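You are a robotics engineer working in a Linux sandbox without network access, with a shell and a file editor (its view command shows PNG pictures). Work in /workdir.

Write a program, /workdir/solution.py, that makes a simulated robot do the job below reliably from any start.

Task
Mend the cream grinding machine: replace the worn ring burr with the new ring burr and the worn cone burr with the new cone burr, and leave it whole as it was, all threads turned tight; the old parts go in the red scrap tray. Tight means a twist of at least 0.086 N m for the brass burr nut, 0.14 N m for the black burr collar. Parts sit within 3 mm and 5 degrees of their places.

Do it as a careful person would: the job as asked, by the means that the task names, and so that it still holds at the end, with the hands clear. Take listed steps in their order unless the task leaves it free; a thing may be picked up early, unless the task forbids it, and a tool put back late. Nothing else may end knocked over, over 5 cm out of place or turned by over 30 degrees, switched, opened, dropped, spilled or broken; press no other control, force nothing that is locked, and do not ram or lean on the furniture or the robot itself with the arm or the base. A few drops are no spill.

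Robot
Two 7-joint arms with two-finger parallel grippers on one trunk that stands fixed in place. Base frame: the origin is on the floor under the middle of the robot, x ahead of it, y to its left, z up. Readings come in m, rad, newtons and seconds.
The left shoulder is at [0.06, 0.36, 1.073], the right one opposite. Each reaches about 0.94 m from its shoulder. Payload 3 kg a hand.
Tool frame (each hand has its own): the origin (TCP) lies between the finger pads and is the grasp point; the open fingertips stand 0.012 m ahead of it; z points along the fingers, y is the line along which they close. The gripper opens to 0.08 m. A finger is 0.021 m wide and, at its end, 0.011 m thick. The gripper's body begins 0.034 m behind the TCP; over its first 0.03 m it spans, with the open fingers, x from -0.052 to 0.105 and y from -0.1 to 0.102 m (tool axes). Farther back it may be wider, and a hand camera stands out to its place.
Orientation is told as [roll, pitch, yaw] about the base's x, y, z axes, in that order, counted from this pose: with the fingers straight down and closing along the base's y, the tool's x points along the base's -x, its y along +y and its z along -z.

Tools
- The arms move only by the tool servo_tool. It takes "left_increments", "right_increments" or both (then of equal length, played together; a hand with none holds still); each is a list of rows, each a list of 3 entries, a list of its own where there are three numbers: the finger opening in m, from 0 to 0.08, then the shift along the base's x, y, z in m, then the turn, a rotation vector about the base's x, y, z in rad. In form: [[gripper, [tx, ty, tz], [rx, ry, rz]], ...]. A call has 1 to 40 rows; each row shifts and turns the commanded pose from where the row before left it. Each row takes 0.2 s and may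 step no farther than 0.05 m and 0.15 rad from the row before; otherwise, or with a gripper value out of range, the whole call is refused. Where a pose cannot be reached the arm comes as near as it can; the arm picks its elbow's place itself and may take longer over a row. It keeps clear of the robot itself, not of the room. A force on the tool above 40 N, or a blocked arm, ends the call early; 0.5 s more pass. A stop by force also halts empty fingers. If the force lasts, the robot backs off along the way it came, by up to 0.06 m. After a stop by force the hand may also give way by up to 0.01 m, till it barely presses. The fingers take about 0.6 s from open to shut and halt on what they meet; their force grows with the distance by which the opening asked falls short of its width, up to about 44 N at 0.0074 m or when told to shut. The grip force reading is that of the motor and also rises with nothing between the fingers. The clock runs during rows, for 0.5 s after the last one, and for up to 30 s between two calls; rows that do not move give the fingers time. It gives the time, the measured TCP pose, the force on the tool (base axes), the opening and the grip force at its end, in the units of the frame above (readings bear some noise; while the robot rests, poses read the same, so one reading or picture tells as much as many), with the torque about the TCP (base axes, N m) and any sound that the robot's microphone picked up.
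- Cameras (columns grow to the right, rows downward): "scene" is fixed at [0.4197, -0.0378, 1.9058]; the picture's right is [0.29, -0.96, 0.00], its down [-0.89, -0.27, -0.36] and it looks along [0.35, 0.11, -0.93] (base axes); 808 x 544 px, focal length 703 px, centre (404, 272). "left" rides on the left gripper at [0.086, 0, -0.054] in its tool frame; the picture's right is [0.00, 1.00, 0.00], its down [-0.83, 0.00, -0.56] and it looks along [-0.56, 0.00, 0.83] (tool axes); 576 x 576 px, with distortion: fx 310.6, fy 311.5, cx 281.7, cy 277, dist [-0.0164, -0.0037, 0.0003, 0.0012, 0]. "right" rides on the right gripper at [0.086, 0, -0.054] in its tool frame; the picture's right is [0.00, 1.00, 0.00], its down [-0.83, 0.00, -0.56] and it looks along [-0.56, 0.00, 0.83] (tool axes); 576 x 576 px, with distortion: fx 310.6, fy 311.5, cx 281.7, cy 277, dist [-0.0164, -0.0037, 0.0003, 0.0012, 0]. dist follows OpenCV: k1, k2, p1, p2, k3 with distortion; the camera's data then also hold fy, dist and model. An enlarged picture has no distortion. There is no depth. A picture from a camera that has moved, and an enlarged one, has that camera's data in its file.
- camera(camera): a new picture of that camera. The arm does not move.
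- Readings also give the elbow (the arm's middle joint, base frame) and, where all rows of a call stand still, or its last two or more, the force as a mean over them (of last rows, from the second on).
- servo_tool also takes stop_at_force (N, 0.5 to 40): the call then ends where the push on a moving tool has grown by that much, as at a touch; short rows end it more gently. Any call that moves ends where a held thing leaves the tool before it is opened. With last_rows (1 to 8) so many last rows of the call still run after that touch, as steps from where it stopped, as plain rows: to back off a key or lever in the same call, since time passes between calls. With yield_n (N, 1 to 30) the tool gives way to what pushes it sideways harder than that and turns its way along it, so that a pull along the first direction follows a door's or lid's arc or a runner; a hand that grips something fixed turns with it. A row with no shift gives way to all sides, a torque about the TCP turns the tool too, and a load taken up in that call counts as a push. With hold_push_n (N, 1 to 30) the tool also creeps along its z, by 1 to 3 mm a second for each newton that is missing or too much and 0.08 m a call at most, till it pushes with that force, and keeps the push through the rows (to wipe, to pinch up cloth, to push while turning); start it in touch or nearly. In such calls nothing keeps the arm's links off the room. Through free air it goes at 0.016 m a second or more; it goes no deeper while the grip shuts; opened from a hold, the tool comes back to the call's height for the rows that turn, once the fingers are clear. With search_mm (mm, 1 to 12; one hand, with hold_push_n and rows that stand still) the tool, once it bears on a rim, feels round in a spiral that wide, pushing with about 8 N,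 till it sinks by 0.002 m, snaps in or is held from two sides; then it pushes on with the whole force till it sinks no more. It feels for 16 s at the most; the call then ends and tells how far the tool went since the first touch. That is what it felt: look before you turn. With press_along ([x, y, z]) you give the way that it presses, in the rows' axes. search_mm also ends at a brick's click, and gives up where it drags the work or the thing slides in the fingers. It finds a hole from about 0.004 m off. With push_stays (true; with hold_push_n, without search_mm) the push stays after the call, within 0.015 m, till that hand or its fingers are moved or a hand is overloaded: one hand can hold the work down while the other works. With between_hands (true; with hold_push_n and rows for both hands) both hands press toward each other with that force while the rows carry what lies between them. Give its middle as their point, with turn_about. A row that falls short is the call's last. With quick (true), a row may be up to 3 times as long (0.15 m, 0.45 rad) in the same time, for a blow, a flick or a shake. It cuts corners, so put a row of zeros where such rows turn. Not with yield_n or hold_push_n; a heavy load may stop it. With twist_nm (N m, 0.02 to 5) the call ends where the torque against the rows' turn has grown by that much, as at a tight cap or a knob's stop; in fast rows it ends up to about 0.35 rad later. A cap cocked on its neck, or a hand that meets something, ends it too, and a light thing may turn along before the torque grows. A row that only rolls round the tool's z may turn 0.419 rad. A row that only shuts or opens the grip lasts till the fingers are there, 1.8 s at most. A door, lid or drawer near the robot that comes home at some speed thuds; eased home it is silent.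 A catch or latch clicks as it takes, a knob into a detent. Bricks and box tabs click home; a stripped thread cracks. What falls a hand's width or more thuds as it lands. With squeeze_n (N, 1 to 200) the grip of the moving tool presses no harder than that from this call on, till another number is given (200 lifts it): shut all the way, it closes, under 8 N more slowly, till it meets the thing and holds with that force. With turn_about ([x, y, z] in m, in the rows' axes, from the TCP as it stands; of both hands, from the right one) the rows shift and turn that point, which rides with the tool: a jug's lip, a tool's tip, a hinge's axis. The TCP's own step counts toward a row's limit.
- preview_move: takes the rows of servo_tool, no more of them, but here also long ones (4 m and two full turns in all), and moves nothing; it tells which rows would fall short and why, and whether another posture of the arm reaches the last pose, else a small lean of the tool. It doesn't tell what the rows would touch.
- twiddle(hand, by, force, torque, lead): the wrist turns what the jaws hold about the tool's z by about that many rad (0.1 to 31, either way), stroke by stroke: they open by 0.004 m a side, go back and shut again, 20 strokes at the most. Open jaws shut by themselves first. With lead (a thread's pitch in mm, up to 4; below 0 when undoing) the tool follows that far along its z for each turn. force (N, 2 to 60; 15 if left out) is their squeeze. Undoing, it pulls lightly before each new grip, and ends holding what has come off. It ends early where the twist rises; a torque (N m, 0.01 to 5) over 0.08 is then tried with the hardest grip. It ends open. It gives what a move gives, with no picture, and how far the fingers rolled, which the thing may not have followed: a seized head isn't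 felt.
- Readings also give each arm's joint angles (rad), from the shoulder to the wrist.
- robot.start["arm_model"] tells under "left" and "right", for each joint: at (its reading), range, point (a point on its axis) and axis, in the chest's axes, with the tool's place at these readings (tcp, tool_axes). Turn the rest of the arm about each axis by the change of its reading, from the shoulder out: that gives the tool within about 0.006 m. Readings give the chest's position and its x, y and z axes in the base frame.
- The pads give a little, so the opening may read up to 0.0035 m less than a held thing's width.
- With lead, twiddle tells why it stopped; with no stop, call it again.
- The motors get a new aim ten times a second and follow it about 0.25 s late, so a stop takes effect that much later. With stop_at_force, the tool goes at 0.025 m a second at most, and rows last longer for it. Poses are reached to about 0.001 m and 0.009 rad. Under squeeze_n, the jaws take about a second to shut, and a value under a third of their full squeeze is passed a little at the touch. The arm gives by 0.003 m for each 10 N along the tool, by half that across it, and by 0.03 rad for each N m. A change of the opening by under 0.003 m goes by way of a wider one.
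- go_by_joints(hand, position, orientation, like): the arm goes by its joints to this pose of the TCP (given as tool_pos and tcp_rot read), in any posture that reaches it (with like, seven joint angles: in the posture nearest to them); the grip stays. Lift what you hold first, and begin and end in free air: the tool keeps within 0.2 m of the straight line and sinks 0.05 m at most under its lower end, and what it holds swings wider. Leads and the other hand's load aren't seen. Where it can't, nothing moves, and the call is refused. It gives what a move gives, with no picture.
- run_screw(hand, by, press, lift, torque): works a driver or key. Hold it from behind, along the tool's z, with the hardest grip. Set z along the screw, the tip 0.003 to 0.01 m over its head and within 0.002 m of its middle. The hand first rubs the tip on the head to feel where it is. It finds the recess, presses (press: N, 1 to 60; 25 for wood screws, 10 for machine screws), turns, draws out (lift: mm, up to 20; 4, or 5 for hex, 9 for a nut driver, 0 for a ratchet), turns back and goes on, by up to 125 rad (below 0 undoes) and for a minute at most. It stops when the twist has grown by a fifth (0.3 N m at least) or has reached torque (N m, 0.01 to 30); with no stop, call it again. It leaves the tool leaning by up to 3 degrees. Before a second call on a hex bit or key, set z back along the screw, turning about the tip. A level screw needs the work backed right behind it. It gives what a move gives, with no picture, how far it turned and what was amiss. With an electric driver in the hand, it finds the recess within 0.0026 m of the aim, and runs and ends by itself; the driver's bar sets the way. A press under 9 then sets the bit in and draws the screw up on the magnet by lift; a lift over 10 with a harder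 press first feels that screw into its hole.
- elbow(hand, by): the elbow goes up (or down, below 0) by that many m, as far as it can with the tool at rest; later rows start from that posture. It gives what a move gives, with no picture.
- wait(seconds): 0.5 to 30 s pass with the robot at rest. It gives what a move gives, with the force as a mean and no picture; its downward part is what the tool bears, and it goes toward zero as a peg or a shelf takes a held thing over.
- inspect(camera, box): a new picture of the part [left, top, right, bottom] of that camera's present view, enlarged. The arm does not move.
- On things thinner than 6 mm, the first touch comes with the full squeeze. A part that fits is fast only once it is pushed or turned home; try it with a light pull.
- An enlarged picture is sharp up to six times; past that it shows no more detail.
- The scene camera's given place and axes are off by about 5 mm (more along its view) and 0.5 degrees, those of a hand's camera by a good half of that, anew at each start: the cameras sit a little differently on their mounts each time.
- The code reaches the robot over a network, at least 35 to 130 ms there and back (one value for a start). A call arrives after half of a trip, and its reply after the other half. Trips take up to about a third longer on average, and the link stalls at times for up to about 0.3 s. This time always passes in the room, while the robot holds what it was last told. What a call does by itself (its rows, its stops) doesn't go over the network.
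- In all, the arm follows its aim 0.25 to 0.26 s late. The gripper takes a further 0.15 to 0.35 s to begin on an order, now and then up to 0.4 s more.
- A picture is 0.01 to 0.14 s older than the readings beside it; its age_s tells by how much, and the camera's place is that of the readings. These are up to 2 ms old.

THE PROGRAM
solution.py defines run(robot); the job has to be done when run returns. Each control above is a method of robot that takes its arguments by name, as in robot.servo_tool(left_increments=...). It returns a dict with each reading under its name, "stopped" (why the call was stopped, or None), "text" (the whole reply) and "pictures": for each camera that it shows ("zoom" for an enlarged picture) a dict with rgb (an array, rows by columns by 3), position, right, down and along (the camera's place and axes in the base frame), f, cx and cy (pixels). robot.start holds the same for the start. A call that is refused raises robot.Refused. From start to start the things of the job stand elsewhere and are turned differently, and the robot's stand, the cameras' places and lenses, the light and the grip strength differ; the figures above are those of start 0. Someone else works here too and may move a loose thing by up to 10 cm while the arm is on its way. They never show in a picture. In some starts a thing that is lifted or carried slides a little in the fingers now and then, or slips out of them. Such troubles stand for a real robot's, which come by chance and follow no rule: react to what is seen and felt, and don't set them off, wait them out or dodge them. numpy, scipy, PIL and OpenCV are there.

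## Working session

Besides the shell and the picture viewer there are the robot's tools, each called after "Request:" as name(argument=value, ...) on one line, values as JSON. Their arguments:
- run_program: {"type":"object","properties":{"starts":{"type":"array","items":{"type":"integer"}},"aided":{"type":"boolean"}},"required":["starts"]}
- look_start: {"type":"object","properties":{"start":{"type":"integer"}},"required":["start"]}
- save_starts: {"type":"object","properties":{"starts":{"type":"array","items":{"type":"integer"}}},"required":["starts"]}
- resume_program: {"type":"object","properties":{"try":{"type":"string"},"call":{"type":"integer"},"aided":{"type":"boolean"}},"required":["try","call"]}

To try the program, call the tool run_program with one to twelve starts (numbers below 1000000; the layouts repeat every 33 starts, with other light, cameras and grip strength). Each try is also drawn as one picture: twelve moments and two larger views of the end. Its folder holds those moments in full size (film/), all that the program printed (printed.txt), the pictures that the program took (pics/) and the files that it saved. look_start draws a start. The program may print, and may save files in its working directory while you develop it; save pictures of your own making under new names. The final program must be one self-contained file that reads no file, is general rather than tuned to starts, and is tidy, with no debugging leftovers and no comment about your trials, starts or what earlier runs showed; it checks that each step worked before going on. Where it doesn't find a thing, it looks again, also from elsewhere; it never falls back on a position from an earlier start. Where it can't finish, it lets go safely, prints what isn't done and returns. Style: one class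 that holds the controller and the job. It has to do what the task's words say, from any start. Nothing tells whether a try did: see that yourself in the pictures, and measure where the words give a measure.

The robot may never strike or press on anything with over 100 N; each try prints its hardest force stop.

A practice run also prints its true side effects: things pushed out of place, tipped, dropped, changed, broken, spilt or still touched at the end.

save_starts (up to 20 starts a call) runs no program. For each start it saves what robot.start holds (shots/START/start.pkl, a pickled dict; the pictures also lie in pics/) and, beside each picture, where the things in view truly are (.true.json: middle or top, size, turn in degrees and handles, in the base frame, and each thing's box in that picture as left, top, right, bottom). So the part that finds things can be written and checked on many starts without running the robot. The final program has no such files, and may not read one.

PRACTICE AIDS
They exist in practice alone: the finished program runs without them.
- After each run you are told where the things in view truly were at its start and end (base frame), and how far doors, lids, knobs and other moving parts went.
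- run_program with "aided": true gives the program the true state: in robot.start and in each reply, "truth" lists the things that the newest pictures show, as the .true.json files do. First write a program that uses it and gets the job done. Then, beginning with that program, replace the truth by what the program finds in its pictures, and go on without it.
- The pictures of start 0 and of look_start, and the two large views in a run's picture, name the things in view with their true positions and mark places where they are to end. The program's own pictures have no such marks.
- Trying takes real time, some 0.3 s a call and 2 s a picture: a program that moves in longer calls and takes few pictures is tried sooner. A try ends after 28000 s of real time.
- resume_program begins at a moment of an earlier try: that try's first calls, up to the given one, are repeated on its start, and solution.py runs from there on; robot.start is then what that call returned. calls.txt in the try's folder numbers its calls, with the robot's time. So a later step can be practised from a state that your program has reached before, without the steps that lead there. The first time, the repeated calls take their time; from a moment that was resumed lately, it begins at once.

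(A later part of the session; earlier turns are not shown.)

```bash
cd /workdir && cat src/10_motion.py src/20_plan.py
```

```text
    # ------------------------------------------------------------------ moving

    def azimuth(self, hand, place):
        offset = np.asarray(place)[..., :2] - self.shoulder[hand][:2]
        return np.arctan2(offset[..., 1], offset[..., 0])

    def measured(self, hand):
        """The hand's pose as read, with the yaw unwrapped by the last joint."""
        pose = np.r_[self.now[hand + "_tool_pos"], self.now[hand + "_tcp_rot"]]
        last_joint = self.now[hand + "_joint angles"][6]
        rough = self.azimuth(hand, pose) + (last_joint if hand == "left" else -last_joint)
        pose[5] += 2 * np.pi * np.round((rough - pose[5]) / (2 * np.pi))
        return pose

    def servo(self, hand, poses, **options):
        """Play one row for each pose. Returns why the arm stopped short, or None."""
        for first in range(0, len(poses), 40):
            way = np.array([self.aim[hand], *poses[first:first + 40]])
            shifts = np.diff(np.round(way[:, :3], 4), axis=0)
            turns = (rotation(way[1:]) * rotation(way[:-1]).inv()).as_rotvec()
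            rows = [[self.opening[hand], np.round(s, 4).tolist(), np.round(t, 5).tolist()]
                    for s, t in zip(shifts, turns)]
            reply = self.robot.servo_tool(**{hand + "_increments": rows}, **options)
            self.now.update(reply)
            stop = reply["stopped"] or ("out of reach" if "out of reach" in reply["text"] else None)
            if not stop:
                self.aim[hand] = way[-1]
                continue
            here = self.measured(hand)
            line = way[-1] - way[0]
            if "row's line" in stop and np.any(line[:3]):
                here = way[0] + line * ((here - way[0])[:3] @ line[:3]) / (line[:3] @ line[:3])
            self.aim[hand] = here
            return stop
        return None

    def travel(self, hand, goals, speed=0.2, turn=0.14, settle=1, **options):
        """Go straight from goal to goal, then stand still for some rows."""
        poses, at = [], self.aim[hand]
        for goal in np.atleast_2d(goals):
            change = goal - at
            rows = max(np.linalg.norm(change[:3]) / (speed * ROW_TIME),
                       np.linalg.norm(change[3:]) / turn)
            rows = int(np.ceil(rows - 1e-6))
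            poses += [at + change * (k + 1) / rows for k in range(rows)]
            at = goal
        return self.servo(hand, poses + [at] * settle, **options)

    def tuck_elbow(self, hand):
        """Raise the elbow if it has swung outwards."""
        wrist = self.wrist(hand, self.aim[hand]) - self.shoulder[hand]
        outward = np.cross(UP, wrist) / np.hypot(*wrist[:2]) * np.sign(self.shoulder[hand][1])
        if (self.now[hand + "_elbow"] - self.shoulder[hand]) @ outward > 0.045:
            self.now.update(self.robot.elbow(hand=hand, by=0.1))

    def feel(self, hand, height, force=3.0, speed=0.012):
        """Go up or down by this height. True if the hand met something on the way."""
        goal = raised(self.aim[hand], height)
        return self.travel(hand, goal, speed, settle=0, stop_at_force=force) is not None

    def home_in(self, hand, goal, tolerance):
        return not self.travel(hand, goal, 0.08, settle=2) and self.trim(hand, goal, tolerance)

    def trim(self, hand, goal, tolerance):
        """Steer the measured pose onto the goal against the joints' friction. False if stopped."""
        for gain in (0.8, 0.6, 0.6, 0.5):
            error = goal - self.measured(hand)
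            if np.linalg.norm(error[:2]) < tolerance and np.abs(error[2:5]).max() < 0.008 \
                    and abs(error[2]) < 0.001:
                break
            if self.travel(hand, self.aim[hand] + gain * error):
                return False
        return True

    def set_fingers(self, hand, opening, **options):
        self.opening[hand] = float(np.clip(opening, 0.0, 0.08))
        self.servo(hand, [self.aim[hand]], **options)
        return self.now[hand + "_width"]

    def grip(self, hand, name, squeeze=30):
        """Shut the fingers. True if what they hold is as wide as the part."""
        self.set_fingers(hand, 0.0, squeeze_n=squeeze)
        for _ in range(3):
            if self.now[hand + "_grasp_force"] > 0.6 * min(squeeze, 30):
                break
            self.servo(hand, [self.aim[hand]] * 2)
        return self.holds(hand, name)

    def holds(self, hand, name):
        shape = shape_of(name)
        least, most = shape["width"], 2 * shape["radius"]
        if self.slanted[hand]:
            least, most = min(least, shape["height"]), 2 * size_of(name)
        return least - 0.004 < self.now[hand + "_width"] < most + 0.003

    def release(self, hand):
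        if self.held[hand] == "hopper":
            self.hopper_yaw += self.aim[hand][5]
        self.held[hand] = None
        self.set_fingers(hand, self.now[hand + "_width"] + 0.012)

    def force(self, hand):
        """The mean force on the resting tool."""
        self.servo(hand, [self.aim[hand]] * 3)
        return np.array(self.now[hand + "_mean force"])

    def feel_round(self, hand, width):
        """Press the held part down lightly and feel for the way in."""
        self.servo(hand, [self.aim[hand]] * 2, hold_push_n=8, search_mm=width)
        self.aim[hand] = self.measured(hand)

    # ------------------------------------------------------------------ room and reach

    def wrist(self, hand, poses):
        """Where the wrist is when it is turned towards the shoulder."""
        along = tool_axes(poses)[..., 2]
        flange = poses[..., :3] - WRIST_BACK * along
        inward = self.shoulder[hand] - flange
        inward -= along * np.sum(inward * along, -1, keepdims=True)
        return flange + WRIST_SIDE * inward / np.linalg.norm(inward, axis=-1, keepdims=True)

    def reach(self, hand, poses):
        """How much arm length is to spare in each pose."""
        return ARM_LENGTH - np.linalg.norm(self.wrist(hand, poses) - self.shoulder[hand], axis=-1)

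    def within_reach(self, hand, poses):
        """The poses, drawn towards the shoulder as far as needed."""
        poses = np.array(poses)
        inward = self.shoulder[hand][:2] - poses[..., :2]
        inward /= np.linalg.norm(inward, axis=-1, keepdims=True)
        for _ in range(5):
            poses[..., :2] += inward * np.maximum(0.004 - self.reach(hand, poses), 0)[..., None]
        return poses

    def fitters(self):
        """The hands that can work straight over the shaft."""
        poses = np.array([[*raised(self.machine, height), 0, 0, 0] for height in (0.13, 0.225)])
        return [hand for hand in HANDS if self.reach(hand, poses).min() > 0.004]

    def turns_of(self, hand, place, count=23):
        return self.azimuth(hand, place) + np.linspace(*YAW_RANGE[hand], count)

    @staticmethod
    def hand_points(poses, opening):
        """Points on the fingers and on the rest of the hand, for each pose."""
        fingers = [(x, side * (opening / 2 + thick * part), z)
                   for z, thick in ((FINGER_TIP, 0.011), (-0.008, 0.017), (-0.022, 0.027))
                   for x in (-0.0105, 0.0, 0.0105) for side in (-1, 1) for part in (0, 1)]
        axes = np.swapaxes(tool_axes(poses), 1, 2)
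        return [poses[:, None, :3] + points @ axes for points in (np.array(fingers), HAND_BODY)]

    def load_points(self, hand, poses):
        """Points on the held part, for each pose."""
        points = surface(self.held[hand], *self.in_hand[hand])
        return poses[:, None, :3] + points @ np.swapaxes(tool_axes(poses), 1, 2)

    def lowest(self, hand, poses):
        """The height of the lowest point of the held part and the fingers, for each pose."""
        fingers = self.hand_points(poses, shape_of(self.held[hand])["width"])[0]
        return np.hstack([self.load_points(hand, poses), fingers])[..., 2].min(1)

    def on_board(self, points):
        """Points given in the board's frame, in the base frame."""
        return self.board + points @ turned(self.board_yaw).T

    def ground(self, points):
        """The height of the table, the board, the tray's floor or the machine at each point."""
        level = np.full(np.shape(points)[:-1], self.machine[2])
        if self.board is not None:
            level[~within(points, self.board, self.board_yaw, BOARD_HALF)] -= BOARD_THICKNESS
        if self.tray is not None:
            level[within(points, self.tray, self.tray_yaw, TRAY_HALF)] = self.tray[2] + TRAY_FLOOR
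        for middle, halves, yaw, _, top in self.machine_boxes()[1::-1]:
            level[within(points, middle, yaw, halves)] = top
        return level

    def machine_boxes(self):
        return [(self.machine + turned(self.machine_yaw) @ ((a + b) / 2, (c + d) / 2, 0),
                 ((b - a) / 2, (d - c) / 2), self.machine_yaw, 0, self.machine[2] + top)
                for a, b, c, d, top in MACHINE_BOXES]

    def obstacles(self, without=()):
        """Upright rounded boxes: middle, half sizes, yaw, rounding and top."""
        found = self.machine_boxes()
        found += [(self.machine, (0, 0), 0, radius, self.machine[2] + top)
                  for radius, top in ((0.028, 0.122), (0.004, 0.149))]
        parts = {name: (raised(self.machine, shape_of(name)["seat"]), UP) for name in self.fitted}
        parts.update({name: (foot, UP) for name, foot in self.perched.items()}, **self.loose)
        for name, (foot, axis) in parts.items():
            if name not in without:
                radius = shape_of(name)["radius"]
                found += [(end, (0, 0), 0, radius, end[2] + radius * np.hypot(*axis[:2]))
                          for end in (foot, foot + axis * shape_of(name)["height"])]
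        if self.tray is not None:
            for k, side in itertools.product((0, 1), (-1, 1)):
                halves, offset = np.array(TRAY_HALF), np.zeros(3)
                offset[k], halves[k] = side * (halves[k] - 0.002), 0.002
                found.append((self.tray + turned(self.tray_yaw) @ offset, halves, self.tray_yaw, 0,
                              self.tray[2] + TRAY_HEIGHT))
        return found + [(point, (0, 0), 0, 0.035, point[2]) for point in self.blocked]

    def surroundings(self):
        """Obstacles for what stands behind the board and beside the table."""
        middle, yaw = self.machine if self.board is None else self.board, self.board_yaw
        return [(middle + turned(yaw) @ offset, halves, yaw, 0, middle[2] + top)
                for offset, halves, top in SURROUNDINGS]

    def room(self, hand, poses, opening, target=None, laden=False):
        """The least gap between the arm (with its load) and the things round it, for each pose.

        The hand may touch the target."""
        poses = np.atleast_2d(poses)
        fingers, body = self.hand_points(poses, opening)
        others = self.obstacles(without=(target,)) + self.surroundings()
        footing = surface(target, *self.loose[target])[:, 2].min() if target in self.loose else 0.0
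        higher = [obstacle for obstacle in others if obstacle[-1] > footing + 0.003]
        gaps = [clearance(fingers, higher).min(1), clearance(body, others).min(1),
                body[..., 2].min(1) - self.machine[2]]
        wrist = self.wrist(hand, poses)[:, None]
        elbow = self.shoulder[hand] + (wrist - self.shoulder[hand]) * 0.4 + 0.04 * UP
        hinge = np.cross(elbow - wrist, tool_axes(poses)[:, None, :, 2])
        hinge /= np.linalg.norm(hinge, axis=-1, keepdims=True)
        bone = wrist + (elbow - wrist) * np.linspace(0, 0.6, 5)[:, None]
        forearm = np.hstack([bone + hinge * side for side in (-0.07, 0.0, 0.07)])
        gaps += [clearance(forearm, others).min(1) - 0.06,
                 forearm[..., 2].min(1) - self.machine[2] - 0.06]
        if laden:
            gaps.append(clearance(self.load_points(hand, poses), others).min(1))
        return np.min(gaps, 0)

    def poses_at(self, hand, name, foot, tilts=UPRIGHT):
        """Poses in which the hand holds a part that stands at this foot."""
        shape = shape_of(name)
        poses = np.array([[*raised(foot, shape["grip"]), *tilt, yaw]
                          for tilt in tilts for yaw in self.turns_of(hand, foot)])
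        poses[:, 2] += 0.007 * np.abs(np.sin(poses[:, 4]))
        tips = self.hand_points(poses, gape(name))[0][..., 2].min(1)
        return raised(poses, np.maximum(foot[2] + 0.002 - tips, 0))

    def placing_poses(self, hand, spot, tilts):
        """Poses in which the held part is down on this spot."""
        poses = np.array([[0, 0, 0, *tilt, yaw]
                          for tilt in tilts for yaw in self.turns_of(hand, spot)])
        middles = self.load_points(hand, poses)[..., :2].mean(1)
        poses[:, :3] = spot - np.c_[middles, self.lowest(hand, poses)]
        return poses

    def merits(self, hand, poses, opening, target=None, laden=False, cost=None):
        """How handy each of the poses is: minus infinity if it will not do."""
        if cost is None:
            cost = np.abs(poses[:, 3:5]) @ (0.05, 0.03) + 0.004 * poses[:, 3:5].any(1)
        for failed in self.failed_poses[hand]:
            alike = np.linalg.norm((poses - failed) / np.repeat([0.012, 0.4], 3), axis=1) < 1
            cost = cost + 0.02 * alike
        spare = np.minimum(self.reach(hand, poses), self.reach(hand, raised(poses, 0.06)))
        room, possible = np.zeros(len(poses)), (spare > 0.004) & np.isfinite(cost)
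        if possible.any():
            room[possible] = self.room(hand, poses[possible], opening, target, laden)
        merit = np.minimum(room, 0.018) + 0.3 * np.minimum(spare, 0.015) - cost \
            - 0.0006 * np.abs(poses[:, 5] - self.azimuth(hand, poses))
        return np.where(room < 0.003, -np.inf, merit)

    def handiest(self, hand, poses, *conditions, **more):
        """The best of the poses: (merit, pose), or None if none will do."""
        merit = self.merits(hand, poses, *conditions, **more)
        return (merit.max(), poses[np.argmax(merit)]) if np.isfinite(merit.max()) else None

    def pick_pose(self, hand, name):
        """How the hand can best get at a loose part: (merit, pose), or None."""
        foot, axis = self.loose[name]
        if lean_of(axis) > 0.1:
            option = self.tilted_pose(hand, name, foot, axis)
        else:
            for tilts in (UPRIGHT, PITCHED, LEANING):
                poses = self.poses_at(hand, name, foot, tilts)
                option = self.handiest(hand, poses, gape(name), name)
                if option and option[0] > (0.009 if tilts is UPRIGHT else 0.0):
                    break
        return option or self.tilted_pose(hand, name, foot, axis, hemmed_in=True)

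    def tilted_pose(self, hand, name, foot, axis, hemmed_in=False):
        """How to grip a part that is not upright or is hemmed in: (merit, pose), or None.

        Best is a grip square to its axis, so that a turn about the closing line rights it."""
        shape = shape_of(name)
        yaws = self.turns_of(hand, foot)
        low, high = yaws[[0, -1]]
        bearing, quarters = np.arctan2(axis[1], axis[0]), np.pi / 2 * np.arange(-6, 7)
        if hemmed_in:
            yaws = np.r_[yaws, bearing + quarters, self.machine_yaw + quarters]
        elif lean_of(axis) < 3.0:
            yaws = bearing + quarters[::2]
        yaws = yaws[(low <= yaws) & (yaws <= high)]
        pitches = np.clip([lean_of(axis), -lean_of(axis), *np.linspace(-0.8, 1, 19)], -0.8, 1)
        shifts = np.array([0.0, -0.2, 0.2]) * shape["height"]
        backs = (0.0, 0.005) if hemmed_in else (0.0,)
        shifts, backs, pitches, yaws = map(np.ravel, np.meshgrid(shifts, backs, pitches, yaws))
        places = foot + np.outer(shape["grip"] - 0.006 + shifts, axis)
        poses = np.c_[places, 0 * yaws, pitches, yaws]
        axes = tool_axes(poses)
        corners = (surface(name, foot, axis) - places[:, None]) @ axes
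        backs += np.maximum(-corners[..., 2].min(1) - PALM - 0.002, 0)
        middles = (corners[..., 1].max(1) + corners[..., 1].min(1)) / 2
        poses[:, :3] += middles[:, None] * axes[..., 1] - (backs + 0.006)[:, None] * axes[..., 2]
        tips, body = self.hand_points(poses, gape(name))
        lift = np.max([np.max(self.ground(tips) + 0.002 - tips[..., 2], 1),
                       self.machine[2] + 0.005 - body[..., 2].min(1), 0 * yaws], 0)
        poses[:, 2] += lift
        spine = foot + np.outer(np.arange(0.001, shape["height"] - 0.0015, 0.001), axis)
        spine = np.abs((spine - poses[:, None, :3]) @ axes)
        covered = 0.001 * np.sum((spine[..., 0] < 0.0095) & (spine[..., 2] < 0.011), 1)
        held_axis = axis @ axes
        lean, slant = askew(held_axis), np.abs(held_axis[:, 1])
        remains = np.abs(lean + np.clip(-lean, *LOW_PITCH_RANGE))
        remains = np.arccos(np.cos(remains) * np.hypot(held_axis[:, 0], held_axis[:, 2]) / 1.0001)
        cost = 0.012 * np.abs(lean) + 0.004 * (np.abs(lean) > 0.01) + 0.03 * remains \
            + 0.03 * quarter_turns(name, remains) + lift + 2 * backs + 0.5 * np.abs(shifts) \
            + 0.1 * slant * (1 - slant) + 3 * np.maximum(0.008 - covered, 0)
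        unfit = (np.ptp(corners[..., 1], axis=1) > gape(name) - 0.008) | (covered < 0.003) \
            | (slant > (0.8 if "bore" in shape else 1.1))
        return self.handiest(hand, poses, gape(name), name, cost=np.where(unfit, np.inf, cost))

    def in_the_way(self, name):
        """Another loose part that helps to keep both hands from this one, or None."""
        parts = self.loose
        others = [other for other in parts if other != name and not self.in_tray(other)
                  and any(self.pick_pose(hand, other) for hand in HANDS)]
        others.sort(key=lambda other: np.linalg.norm(parts[other][0] - parts[name][0]))
        for group in (g for count in (1, 2, 3) for g in itertools.combinations(others[:3], count)):
            self.loose = {other: parts[other] for other in parts if other not in group}
            free = any(self.pick_pose(hand, name) for hand in HANDS)
            self.loose = parts
            if free:
                return group[0]
        return None

    def wall_pose(self, hand, name):
        """How the hand best pinches the near wall of a hollow part: (least gap, pose), or None."""
        shape = shape_of(name)
        foot, axis = self.loose[name]
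        if "bore" not in shape or lean_of(axis) > 0.1:
            return None
        turns = self.poses_at(hand, name, foot, lattice((0.5, 0.5), 0.16))[:, 3:]
        for step in (0.1, 0.05, 0.025, 0.012, 0.006):
            poses = np.c_[0 * turns, turns]
            closing, along = np.moveaxis(tool_axes(poses), -1, 0)[1:]
            closing = closing * np.sign(closing @ (self.shoulder[hand] - foot))[:, None]
            poses[:, :3] = raised(foot, shape["height"] - 0.006) - FINGER_TIP * along \
                + WALL_OPENING / 2 * closing + (shape["bore"] - 0.007) * closing * (1, 1, 0)
            gaps = np.min([self.reach(hand, poses), self.room(hand, poses, WALL_OPENING, name),
                           self.hand_points(poses, WALL_OPENING)[0][..., 2].min(1) - foot[2]], 0)
            best = np.argsort(0.001 * np.abs(turns[:, :2]).sum(1) - np.minimum(gaps, 0.01))[:10]
            turns = (turns[best, None] + lattice((1, 1, 1), 1) * step).reshape(-1, 3)
        gap, pose = gaps[best[0]], poses[best[0]]
        return (gap, pose) if gap > 0 and self.drag_way(hand, name, pose) is not None else None

    def drag_way(self, hand, name, pose):
        """The shift by which the hand, from this pose, takes a part out into the open."""
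        foot, radius = self.loose[name][0], shape_of(name)["radius"]
        spots, merit = self.spot_merits(name, [hand])
        others = self.obstacles(without=(name,))
        for k in np.argsort(np.linalg.norm(spots - foot, axis=1) - 2 * merit):
            shifts = np.linspace(0, 1, 12)[:, None] * (spots[k] - foot)
            poses = pose + np.c_[shifts, 0 * shifts]
            gaps = np.array([clearance(foot + shifts + 0.005 * UP, others) - radius,
                             self.reach(hand, poses), self.room(hand, poses, WALL_OPENING, name)])
            if np.all(gaps >= np.minimum(gaps[:, :1], 0.005) - 0.0002):
                return shifts[-1]
        return None

    def righting_pitches(self, hand):
        """Pitches of the tool at which the held part can be set down, the best first."""
        axis = self.in_hand[hand][1]
        lean = askew(axis)
        if abs(lean) < 0.1 or abs(axis[1]) > 0.8:
            return [0.0, -0.15, 0.15]
        return np.clip(-lean, *LOW_PITCH_RANGE) + np.sign(lean) * np.array([0.0, 0.15, 0.3, 0.5])

    def bare_board(self, name, gap):
        """Places on the board at which a part stands this far from all else."""
        radius = shape_of(name)["radius"]
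        halves = np.array(BOARD_HALF) - radius - 0.01
        spots = self.on_board(lattice((*halves, 0.0), 0.012))
        spots = spots[~within(spots, self.tray, self.tray_yaw, TRAY_HALF)]
        others = self.obstacles(without=(name,)) + self.surroundings()
        gaps = clearance(raised(spots, 0.005), others) - radius
        return spots[gaps > gap], gaps[gaps > gap]

    def spot_merits(self, name, takers):
        """Places to set a part down at, and how well each keeps it out of the way."""
        shape = shape_of(name)
        spots, gaps = self.bare_board(name, 0.012)
        merit = np.minimum(gaps, 0.075) - 0.1 * np.linalg.norm(spots - self.machine, axis=1)
        for other, (foot, _) in self.loose.items():
            if other == name or (self.in_tray(other) and name != "hopper"):
                continue
            wanted = 0.17 if "hopper" in (name, other) else 0.1
            merit -= 0.5 * np.maximum(wanted - np.linalg.norm(spots - foot, axis=1), 0)
            options = [option for option in (self.pick_pose(h, other) for h in HANDS) if option]
            if options and not self.in_tray(other):
                pose = max(options, key=lambda option: option[0])[1]
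                points = np.hstack(self.hand_points(pose[None], 0.08))[0]
                points = points[points[:, 2] < self.machine[2] + shape["height"] + 0.01]
                near = np.linalg.norm(spots[:, None, :2] - points[:, :2], axis=2).min(1, initial=1)
                merit[near < shape["radius"] + 0.015] -= 0.1
        tcp = np.c_[raised(spots, shape["grip"]), np.zeros((len(spots), 3))]
        spare = {hand: self.reach(hand, tcp) for hand in HANDS}
        if len(self.fitters()) == 1 and name in OLD_BUILD and name in NEW_BUILD:
            merit -= np.maximum(np.minimum(*spare.values()) + 0.04, 0)  # where burrs change hands
        merit[np.max([spare[hand] for hand in takers], 0) < 0.012] -= 1.0
        return spots, merit

    def ease_of_fetching(self, name, foot, axis, takers):
        """The merit of the best pose in which one of the takers could get at a part here."""
        options = [self.tilted_pose(hand, name, foot, axis) if axis[2] < 1 else
                   self.handiest(hand, self.poses_at(hand, name, foot), gape(name))
                   for hand in takers]
        return max([option[0] for option in options if option], default=-0.25)

    def free_spot(self, hand, name, takers):
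        """The pose in which to set the held part down so that one of the takers can fetch it."""
        held_axis = self.in_hand[hand][1]
        apart, takers = (0.01, takers) if lean_of(-held_axis) < 0.1 else (0.04, HANDS)
        spots, merit = self.spot_merits(name, takers)
        best = (-np.inf, None)
        for rank, pitch in enumerate(self.righting_pitches(hand)):
            tried, found = [], 0
            for k in np.argsort(-merit):
                if any(np.linalg.norm(spots[k] - spot) < apart for spot in tried):
                    continue
                poses = self.placing_poses(hand, spots[k], [(0.0, pitch)])
                here = self.merits(hand, poses, gape(name), cost=0.0)
                if not np.isfinite(here.max()):
                    continue
                for j in [j for j in np.argsort(-here) if np.isfinite(here[j])]:
                    foot, axis = resting(name, spots[k], tool_axes(poses[j]) @ held_axis)
                    later = self.ease_of_fetching(name, foot, axis, takers)
                    option = (merit[k] + 2 * (here[j] + later) - 0.1 * (rank > 0), poses[j])
                    best = max(best, option, key=lambda each: each[0])
                    if abs(axis[2]) == 1:  # on its end, the yaw makes no difference
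                        break
                tried.append(spots[k])
                found += 1 if later > -0.25 else 0.1
                if found >= 12:
                    break
            if best[0] > -0.1:
                break
        return best[1]

    def tray_pose(self, hand, name):
        """The pose in which to set a worn part into the tray, or None if there is none."""
        shape = shape_of(name)
        opening = shape["width"] + 0.012
        first = not any(self.in_tray(other) for other in self.loose)
        options = []
        for spot in lattice((0.019, 0.037, 0.0), 0.009):
            foot = raised(self.tray + turned(self.tray_yaw) @ spot, TRAY_FLOOR)
            poses = self.placing_poses(hand, foot, SLIGHT)
            option = self.handiest(hand, poses, opening, laden=True)
            if option:
                options.append((option[0] + first * abs(spot[1]), option[1]))
        return max(options, key=lambda option: option[0])[1] if options else None

    def in_tray(self, name):
        if name not in self.loose:
            return False
        middle = middle_of(name, *self.loose[name])
        return within(middle, self.tray, self.tray_yaw, np.array(TRAY_HALF) - 0.012)

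    def go(self, hand, goal, target=None):
        """Rise as high as needed, cross over and sink to the goal. False if that was cut short."""
        other = HANDS[hand == "left"]
        if np.linalg.norm(self.aim[other][:3] - self.rest[other][:3]) > 0.02 \
                and goal is not self.rest[hand]:
            self.go(other, self.rest[other])
        self.tuck_elbow(hand)
        start, load = self.aim[hand], self.held[hand]
        share = np.linspace(0, 1, 25)[:, None]
        margin = headroom(load) if load else 0.018
        opening = max(self.opening[hand], self.now[hand + "_width"])
        at_ends = self.room(hand, np.array([start, goal]), opening, target, bool(load))
        ceiling = self.machine[2] + 0.45
        for level in np.arange(min(start[2], goal[2], ceiling - 0.01), ceiling, 0.01):
            ends = np.array([start, goal])
            ends[:, 2] = np.maximum(ends[:, 2], level)
            ends = self.within_reach(hand, ends)
            line = ends[0] + share * (ends[1] - ends[0])
            way = self.within_reach(hand, line)
            progress = share[:, 0] * np.linalg.norm((ends[1] - ends[0]) * [1, 1, 0, 0.1, 0.1, 0.1])
            needed = np.minimum(at_ends[0] + 0.3 * progress, at_ends[1] + 0.3 * progress[::-1])
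            needed = np.minimum(needed - 0.001, margin)
            if np.all(self.room(hand, way, opening, target, bool(load)) >= needed):
                break
        way = ends if np.allclose(way, line, atol=0.001) else way[::2]
        if load is None:
            return self.travel(hand, [*way, goal], speed=0.22, settle=2) is None
        stop = self.travel(hand, way, 0.15, settle=0) or self.travel(hand, goal, 0.06, settle=2)
        return stop is None and self.holds(hand, load)
```

```bash
cd /workdir && cat src/40_job.py src/80_run.py; cat x24.py
```

```text
    # ------------------------------------------------------------------ threads

    def roll(self, hand, angle, pitch, rate=0.35, **options):
        """Turn about the shaft (anticlockwise above 0) and follow the thread."""
        goal = self.aim[hand] + [0, 0, pitch * angle / (2 * np.pi), 0, 0, angle]
        return self.travel(hand, goal, turn=rate, **options)

    def regrip(self, hand, name, yaw, squeeze=30):
        """Let go of a threaded part, turn the hand back and grip again."""
        self.release(hand)
        self.roll(hand, yaw - self.aim[hand][5], 0.0, rate=0.41)
        self.trim(hand, np.r_[self.machine[:2], self.measured(hand)[2], 0, 0, yaw], 0.0007)
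        return self.grip(hand, name, squeeze)

    def comes_free(self, hand, pull=5.0):
        """Pull lightly. True if the part follows; otherwise the hand is back where it was."""
        before = self.aim[hand]
        if not self.feel(hand, 0.006, force=pull, speed=0.008) and self.force(hand)[2] > -4.0:
            return True
        self.travel(hand, before, speed=0.02)
        return False

    def unscrew(self, hand, name, tight):
        """Undo the gripped part. True once it is off its thread and still held."""
        shape = shape_of(name)
        low, high = self.turns_of(hand, self.machine, 2)
        if not tight and self.comes_free(hand, 9.0):
            return True
        self.roll(hand, 0.7 if tight else 0.3, shape["pitch"], rate=0.1, settle=0)
        for _ in range(2 * shape["turns"] + 3):
            jammed = self.roll(hand, high - self.aim[hand][5], shape["pitch"], twist_nm=0.3)
            if not self.holds(hand, name):
                return False
            if self.comes_free(hand, 9.0 if jammed else 5.0):
                return True
            if not self.regrip(hand, name, low):
                return False
        return False

    def screw_down(self, hand, name):
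        """Run the gripped part, which rests on its thread, down and tighten it."""
        shape = shape_of(name)
        low, high = self.turns_of(hand, self.machine, 2)
        self.travel(hand, raised(self.aim[hand], -0.001), speed=0.005)
        for stroke in range(2 * shape["turns"] + 3):
            stop = self.roll(hand, low - self.aim[hand][5], shape["pitch"], rate=0.3,
                             twist_nm=0.6 * shape["twists"][-1])
            if stroke == 0 and self.comes_free(hand):
                return False
            if not self.regrip(hand, name, high, 200 if stop else 30):
                return False
            if stop and self.tighten(hand, name):
                return True
        return False

    def tighten(self, hand, name):
        """Turn on slowly, as far as the pads allow. True if new grips meet the twist at once."""
        shape = shape_of(name)
        start = self.aim[hand][5]
        wanted, least = shape["twists"]
        for twist, angle in ((wanted, 0.8), (least, 0.25)) * 2:
            stop = self.roll(hand, -angle, shape["pitch"], rate=0.03, twist_nm=twist)
            self.regrip(hand, name, start, 200)
            if twist == least and "torque" not in (stop or ""):
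                return False
        print(f"the {name} holds against a twist of {least} N m or more")
        return True

    # ------------------------------------------------------------------ handling the parts

    def take(self, hand, name, foot, axis):
        """Note that the hand has a part. Unless the pads hold it at a slant, they centre it."""
        pose = self.measured(hand)
        foot, axis = np.array([foot - pose[:3], axis]) @ tool_axes(pose)
        squared = abs(axis[1]) < 0.7 and self.now[hand + "_width"] < shape_of(name)["width"] + 0.001
        if squared or not self.slanted[hand]:
            foot[1] = axis[1] = 0.0
        self.held[hand], self.in_hand[hand] = name, (foot, axis / np.linalg.norm(axis))
        self.loose.pop(name, None)
        self.perched.pop(name, None)
        if name == "hopper":
            self.hopper_yaw -= pose[5]

    def feel_down(self, hand, name, pose):
        """From over a part, feel down to this pose. True if nothing was in the way."""
        shape = shape_of(name)
        free = self.home_in(hand, np.r_[pose[:2], self.aim[hand][2], pose[3:]], 0.001)
        for height in (shape["height"] - shape["grip"] + FINGER_TIP + 0.006, 0.0):
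            change = pose[2] + height - self.measured(hand)[2]
            free = free and not self.feel(hand, change, 4.0, 0.025) \
                and self.trim(hand, raised(pose, height), 0.0008)
        if not free:
            self.failed_poses[hand].append(pose)
            self.blocked.append(raised(self.aim[hand][:3], -FINGER_TIP))
        return free

    def back_up(self, hand):
        self.travel(hand, self.within_reach(hand, raised(self.aim[hand], 0.06)), 0.06, settle=2)

    def close_on(self, hand, name, pose, squeeze=30):
        """From over a part, feel down to this pose and grip. True if the fingers have it."""
        axis = self.loose[name][1] if name in self.loose else UP
        self.slanted[hand] = abs(axis @ tool_axes(pose)[:, 1]) > 0.21
        self.opening[hand] = gape(name)
        if self.feel_down(hand, name, pose):
            if self.grip(hand, name, squeeze):
                return True
            self.failed_poses[hand].append(pose)
            self.set_fingers(hand, gape(name))
        self.back_up(hand)
        return False

    def lift_off(self, hand, name):
        """Take the topmost part off the machine, so that it hangs in the hand above it."""
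        shape = shape_of(name)
        threaded = "pitch" in shape
        tight = name in self.fitted
        if tight:
            self.place_machine(hand)
            self.fitted.remove(name)
            self.perched[name] = raised(self.machine, shape["seat"])
        yaw = self.azimuth(hand, self.machine) + (YAW_RANGE[hand][0] if threaded else 0.0)
        pose = np.r_[raised(self.perched[name], shape["grip"]), 0, 0, yaw]
        self.set_fingers(hand, gape(name))
        if not self.go(hand, self.within_reach(hand, raised(pose, 0.05))) \
                or not self.close_on(hand, name, pose, 200 if threaded else 30):
            return
        top = self.machine[2] + shape["clear"] + shape["grip"] + 0.012
        if (threaded and not self.unscrew(hand, name, tight)) \
                or self.feel(hand, top - self.aim[hand][2], force=12.0, speed=0.025):
            self.set_fingers(hand, gape(name))
            self.feel(hand, top - self.aim[hand][2], force=12.0, speed=0.025)
            return
        self.take(hand, name, raised(self.measured(hand)[:3], -shape["grip"]), UP)

    def approach(self, hand, name, plan, opening):
        """Go over a loose part and look at it again. Gives the planned pose, or None."""
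        self.set_fingers(hand, max(opening, 0.05))
        for _ in range(3):
            option = plan(hand, name)
            foot, axis = self.loose[name]
            if option is None:
                return None
            if not self.go(hand, raised(option[1], 0.06)):
                self.failed_poses[hand].append(option[1])
                return None
            if not self.look_at(hand, name, foot, axis, 0.004):
                eye, middle = self.lens_at(hand, self.aim[hand])["eye"], middle_of(name, foot, axis)
                return None if self.in_sight(eye, middle, (name,), 0.008) else option[1]
            moved, tilted = np.array(self.loose[name]) - (foot, axis)
            pose = option[1] + np.r_[moved, 0, 0, 0]
            if np.linalg.norm(moved) < 0.005 and np.linalg.norm(tilted) < 0.1 \
                    and min(self.room(hand, pose, opening, name)[0], self.reach(hand, pose)) > 0:
                return pose
        return None

    def pick(self, hand, name):
        """Pick a loose part up, unless it is no longer where it was."""
        pose = self.approach(hand, name, self.pick_pose, gape(name))
        if pose is not None and self.close_on(hand, name, pose):
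            self.take(hand, name, *self.loose[name])
            self.travel(hand, raised(self.aim[hand], 0.03), speed=0.06)

    def drag(self, hand, name):
        """Take a hollow part that no hand gets round by its wall, and out into the open."""
        pose = self.approach(hand, name, self.wall_pose, WALL_OPENING)
        shift = None if pose is None else self.drag_way(hand, name, pose)
        if shift is None:
            return
        self.set_fingers(hand, WALL_OPENING)
        if self.feel_down(hand, name, pose):
            self.set_fingers(hand, 0.0, squeeze_n=10)
            goal = self.aim[hand] + np.r_[shift, 0, 0, 0]
            self.travel(hand, [raised(self.aim[hand], 0.003), raised(goal, 0.003), goal], 0.025,
                        stop_at_force=8.0)
            self.set_fingers(hand, WALL_OPENING + 0.004)
            shift = (self.measured(hand) - pose)[:3] * (1, 1, 0)
            self.loose[name] = (self.loose[name][0] + shift, UP)
        self.back_up(hand)

    def set_down(self, hand, name, pose):
        """Lower the held part in this pose till it stands, and let go. True if it came to that."""
        spot = self.load_points(hand, pose[None])[0].mean(0)
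        spot[2] = self.ground(spot)

        def height():
            return self.lowest(hand, self.measured(hand)[None])[0] - spot[2]

        if not self.go(hand, raised(pose, 0.04)):
            return False
        self.look_in_hand(hand)
        shift = spot - self.load_points(hand, self.measured(hand)[None])[0].mean(0)
        over = self.aim[hand] + np.r_[shift[:2], 0, 0, 0, 0]
        self.travel(hand, self.within_reach(hand, over), 0.06)
        self.feel(hand, -height() - 0.012, speed=0.015)
        if self.holds(hand, name) and height() > 0.005:
            self.look_in_hand(hand)
        if not self.holds(hand, name):
            return False
        if height() > 0.008:
            print(f"something is in the way of the {name}")
            self.blocked.append(raised(self.aim[hand][:3], -FINGER_TIP))
            self.back_up(hand)
            return False
        self.loose[name] = resting(name, spot, tool_axes(self.aim[hand]) @ self.in_hand[hand][1])
        self.release(hand)
        self.back_up(hand)
        return True

    def fit(self, hand, name):
        """Put the held part on the machine. It stays in the hand if it will not go on."""
        shape = shape_of(name)
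        threaded = "pitch" in shape
        pose = np.r_[raised(self.machine, shape["clear"] + shape["grip"]), 0, 0,
                     self.azimuth(hand, self.machine)]
        if lean_of(-self.in_hand[hand][1]) > 0.1 \
                or not self.go(hand, self.within_reach(hand, raised(pose, headroom(name)))) \
                or lean_of(self.look_in_hand(hand)[1]) > 0.07:
            return
        yaws = self.turns_of(hand, self.machine, 100)
        if threaded:
            pose[5] = yaws[-1]
        elif name == "hopper":
            pose[5] = yaws[np.argmax(np.cos(yaws + self.hopper_yaw))]
        self.roll(hand, pose[5] - self.aim[hand][5], 0.0, rate=0.25)
        pose[:3] = raised(self.machine, shape["clear"]) - tool_axes(pose) @ self.in_hand[hand][0]
        self.home_in(hand, raised(pose, 0.002), 0.0004)
        landing = shape["seat"] + shape.get("pitch", 0) * shape.get("turns", 0)
        home = pose[2] - shape["clear"] + landing
        for attempt in range(4):
            self.feel(hand, home - 0.008 - self.aim[hand][2], force=5.0)
            if self.holds(hand, name) and self.measured(hand)[2] > home + 0.002:
                foot, _ = self.look_in_hand(hand)
                home = self.measured(hand)[2] - foot[2] + self.machine[2] + landing
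            short = self.measured(hand)[2] - home
            if not self.holds(hand, name) or short < 0.002 or attempt == 3:
                break
            self.feel_round(hand, 3)
        if self.holds(hand, name) and short > 0.003:
            self.feel(hand, pose[2] + 0.015 - self.aim[hand][2], force=15.0, speed=0.025)
            if self.holds(hand, name) and self.measured(hand)[2] > pose[2]:
                return
        secured = not threaded or (self.holds(hand, name) and self.screw_down(hand, name))
        self.release(hand)
        self.back_up(hand)
        self.find_on_machine(hand, name, secured)

    def where(self, name):
        if name in self.fitted:
            return "machine"
        if name in self.perched:
            return "shaft"
        if name not in self.loose:
            return None
        if self.loose[name][0][2] > self.machine[2] + 0.09:
            return "housing"
        return "tray" if self.in_tray(name) else "board"

    def find(self, hand, name):
        """After an attempt to move a part, see where it is now."""
        if self.where(name) in ("board", "tray") \
                and self.look_at(hand, name, *self.loose[name], 0.004):
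            return
        near = self.loose.pop(name)[0] if name in self.loose else self.measured(hand)[:3]
        if np.hypot(*(near - self.machine)[:2]) > 0.07 or not self.find_on_machine(hand, name):
            self.search(name, np.r_[near[:2], self.ground(near)])

    def fetch(self, name, goal, takers):
        """Try to get a part into a hand, if possible that of a taker. Gives the hand."""
        if self.where(name) in ("machine", "shaft"):
            hand = self.fitters()[-1]
            self.lift_off(hand, name)
            return hand
        for plan, act in ((self.pick_pose, self.pick), (self.wall_pose, self.drag)):
            options = {hand: plan(hand, name) for hand in HANDS}
            merits = {hand: option[0] + 0.01 * (hand in takers)
                      - 0.02 * abs(option[1][1] - self.shoulder[hand][1])
                      for hand, option in options.items() if option}
            if merits:
                hand = max(merits, key=merits.get)
                if goal == "machine" and hand in takers:
                    self.place_machine(hand)
                act(hand, name)
                return hand
        other = self.in_the_way(name)
        if other:
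            self.move(other, "board")
        else:
            print(f"neither hand can get at the {name} where it seems to be")
            self.dead_ends.append(self.loose.pop(name)[0])
        return takers[0]

    def put_down(self, hand, takers, scrap=False):
        """Set the held part into the tray if it is scrap and can be, or else on the board.

        False if it slipped out of the hand first."""
        name = self.held[hand]
        for _ in range(4):
            if not self.holds(hand, name):
                print(f"the {name} slipped out of the {hand} hand")
                self.release(hand)
                return False
            pose = self.tray_pose(hand, name) if scrap else None
            pose = self.free_spot(hand, name, takers) if pose is None else pose
            if pose is not None and self.set_down(hand, name, pose):
                return True
        raise RuntimeError(f"there is no room to set the {name} down")

    def move(self, name, goal):
        """Take a part once towards the "board", "tray" or "machine", and see where it is."""
        takers = ["right"] if goal == "tray" else self.fitters()
        hand = self.fetch(name, goal, takers)
        if self.held[hand] and goal == "machine" and hand in takers:
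            self.fit(hand, name)
            if self.where(name):
                return
        scrap = goal == "tray" and hand in takers
        fell = self.held[hand] and not self.put_down(hand, takers, scrap)
        surprised, self.blocked = bool(self.blocked), []
        self.find(hand, name)
        if surprised:
            self.take_stock()
        if fell and self.where(name) == goal == "tray" and self.pick_pose("right", name):
            self.move(name, goal)  # to lay it there properly

    def bring(self, name, goal):
        """Get a part to its goal, whatever happens on the way."""
        for _ in range(12):
            if self.where(name) != goal:
                self.move(name, goal)
        if self.where(name) != goal:
            raise RuntimeError(f"the {name} did not get to the {goal}")

    def undone(self):
        goals = {"worn ring": "tray", "worn cone": "tray", **dict.fromkeys(NEW_BUILD, "machine")}
        return {name: goal for name, goal in goals.items() if self.where(name) != goal}

    def mend(self):
        self.survey()
        for name in reversed(OLD_BUILD):
            self.bring(name, "tray" if name.startswith("worn") else "board")
        for name in NEW_BUILD:
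            self.bring(name, "machine")
        self.take_stock()
        for name, goal in self.undone().items():
            self.bring(name, goal)

    def withdraw(self, hand):
        """Let go safely of what the hand may hold, and take it clear of the work."""
        try:
            if self.held[hand]:
                self.put_down(hand, [hand])
        except RuntimeError:
            self.feel(hand, self.machine[2] - self.aim[hand][2], speed=0.02)
        if self.opening[hand] == 0:
            self.release(hand)
            self.back_up(hand)
        if not self.go(hand, self.rest[hand]):
            self.back_up(hand)
            self.go(hand, self.rest[hand])

    def run(self):
        try:
            self.mend()
        except (RuntimeError, self.robot.Refused) as trouble:
            print("stopped:", trouble)
        if self.machine is not None:
            for hand in sorted(HANDS, key=lambda hand: self.held[hand] is None):
                self.withdraw(hand)
        missing = [f"the {name} to the {goal}" for name, goal in self.undone().items()]
        print("not done: " + ", ".join(missing) if missing else "the machine is mended")


def run(robot):
    BurrChange(robot).run()


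# practice harness: the fingers open now and then in mid-carry, to exercise the recovery
plain_servo = BurrChange.servo


def servo(self, hand, poses, **options):
    if not hasattr(self, "dice"):
        self.dice = np.random.default_rng(int(self.robot.start["pictures"]["scene"]["rgb"].sum()))
        self.drops = 0
    callers = [f.name for f in traceback.extract_stack()[-3:-1]]
    if self.held[hand] and callers == ["go", "travel"] and len(poses) > 4 and self.drops < 4 \
            and self.opening[hand] == 0 and self.now[hand + "_width"] > 0.01 and self.dice.random() < 0.3:
        k = int(self.dice.integers(1, len(poses)))
        self.drops += 1
        stop = plain_servo(self, hand, poses[:max(k - 2, 1)], **options)
        if stop:
            return stop
        self.opening[hand] = min(self.now[hand + "_width"] + 0.008, 0.08)
        plain_servo(self, hand, poses[max(k - 2, 1):k + 2])
        self.set_fingers(hand, 0.0)
        self.servo(hand, [self.aim[hand]] * 3)
        print("DROPPED", self.held[hand], self.aim[hand][:3] - self.machine)
        return "the held thing left the tool"
    return plain_servo(self, hand, poses, **options)


BurrChange.servo = servo
```

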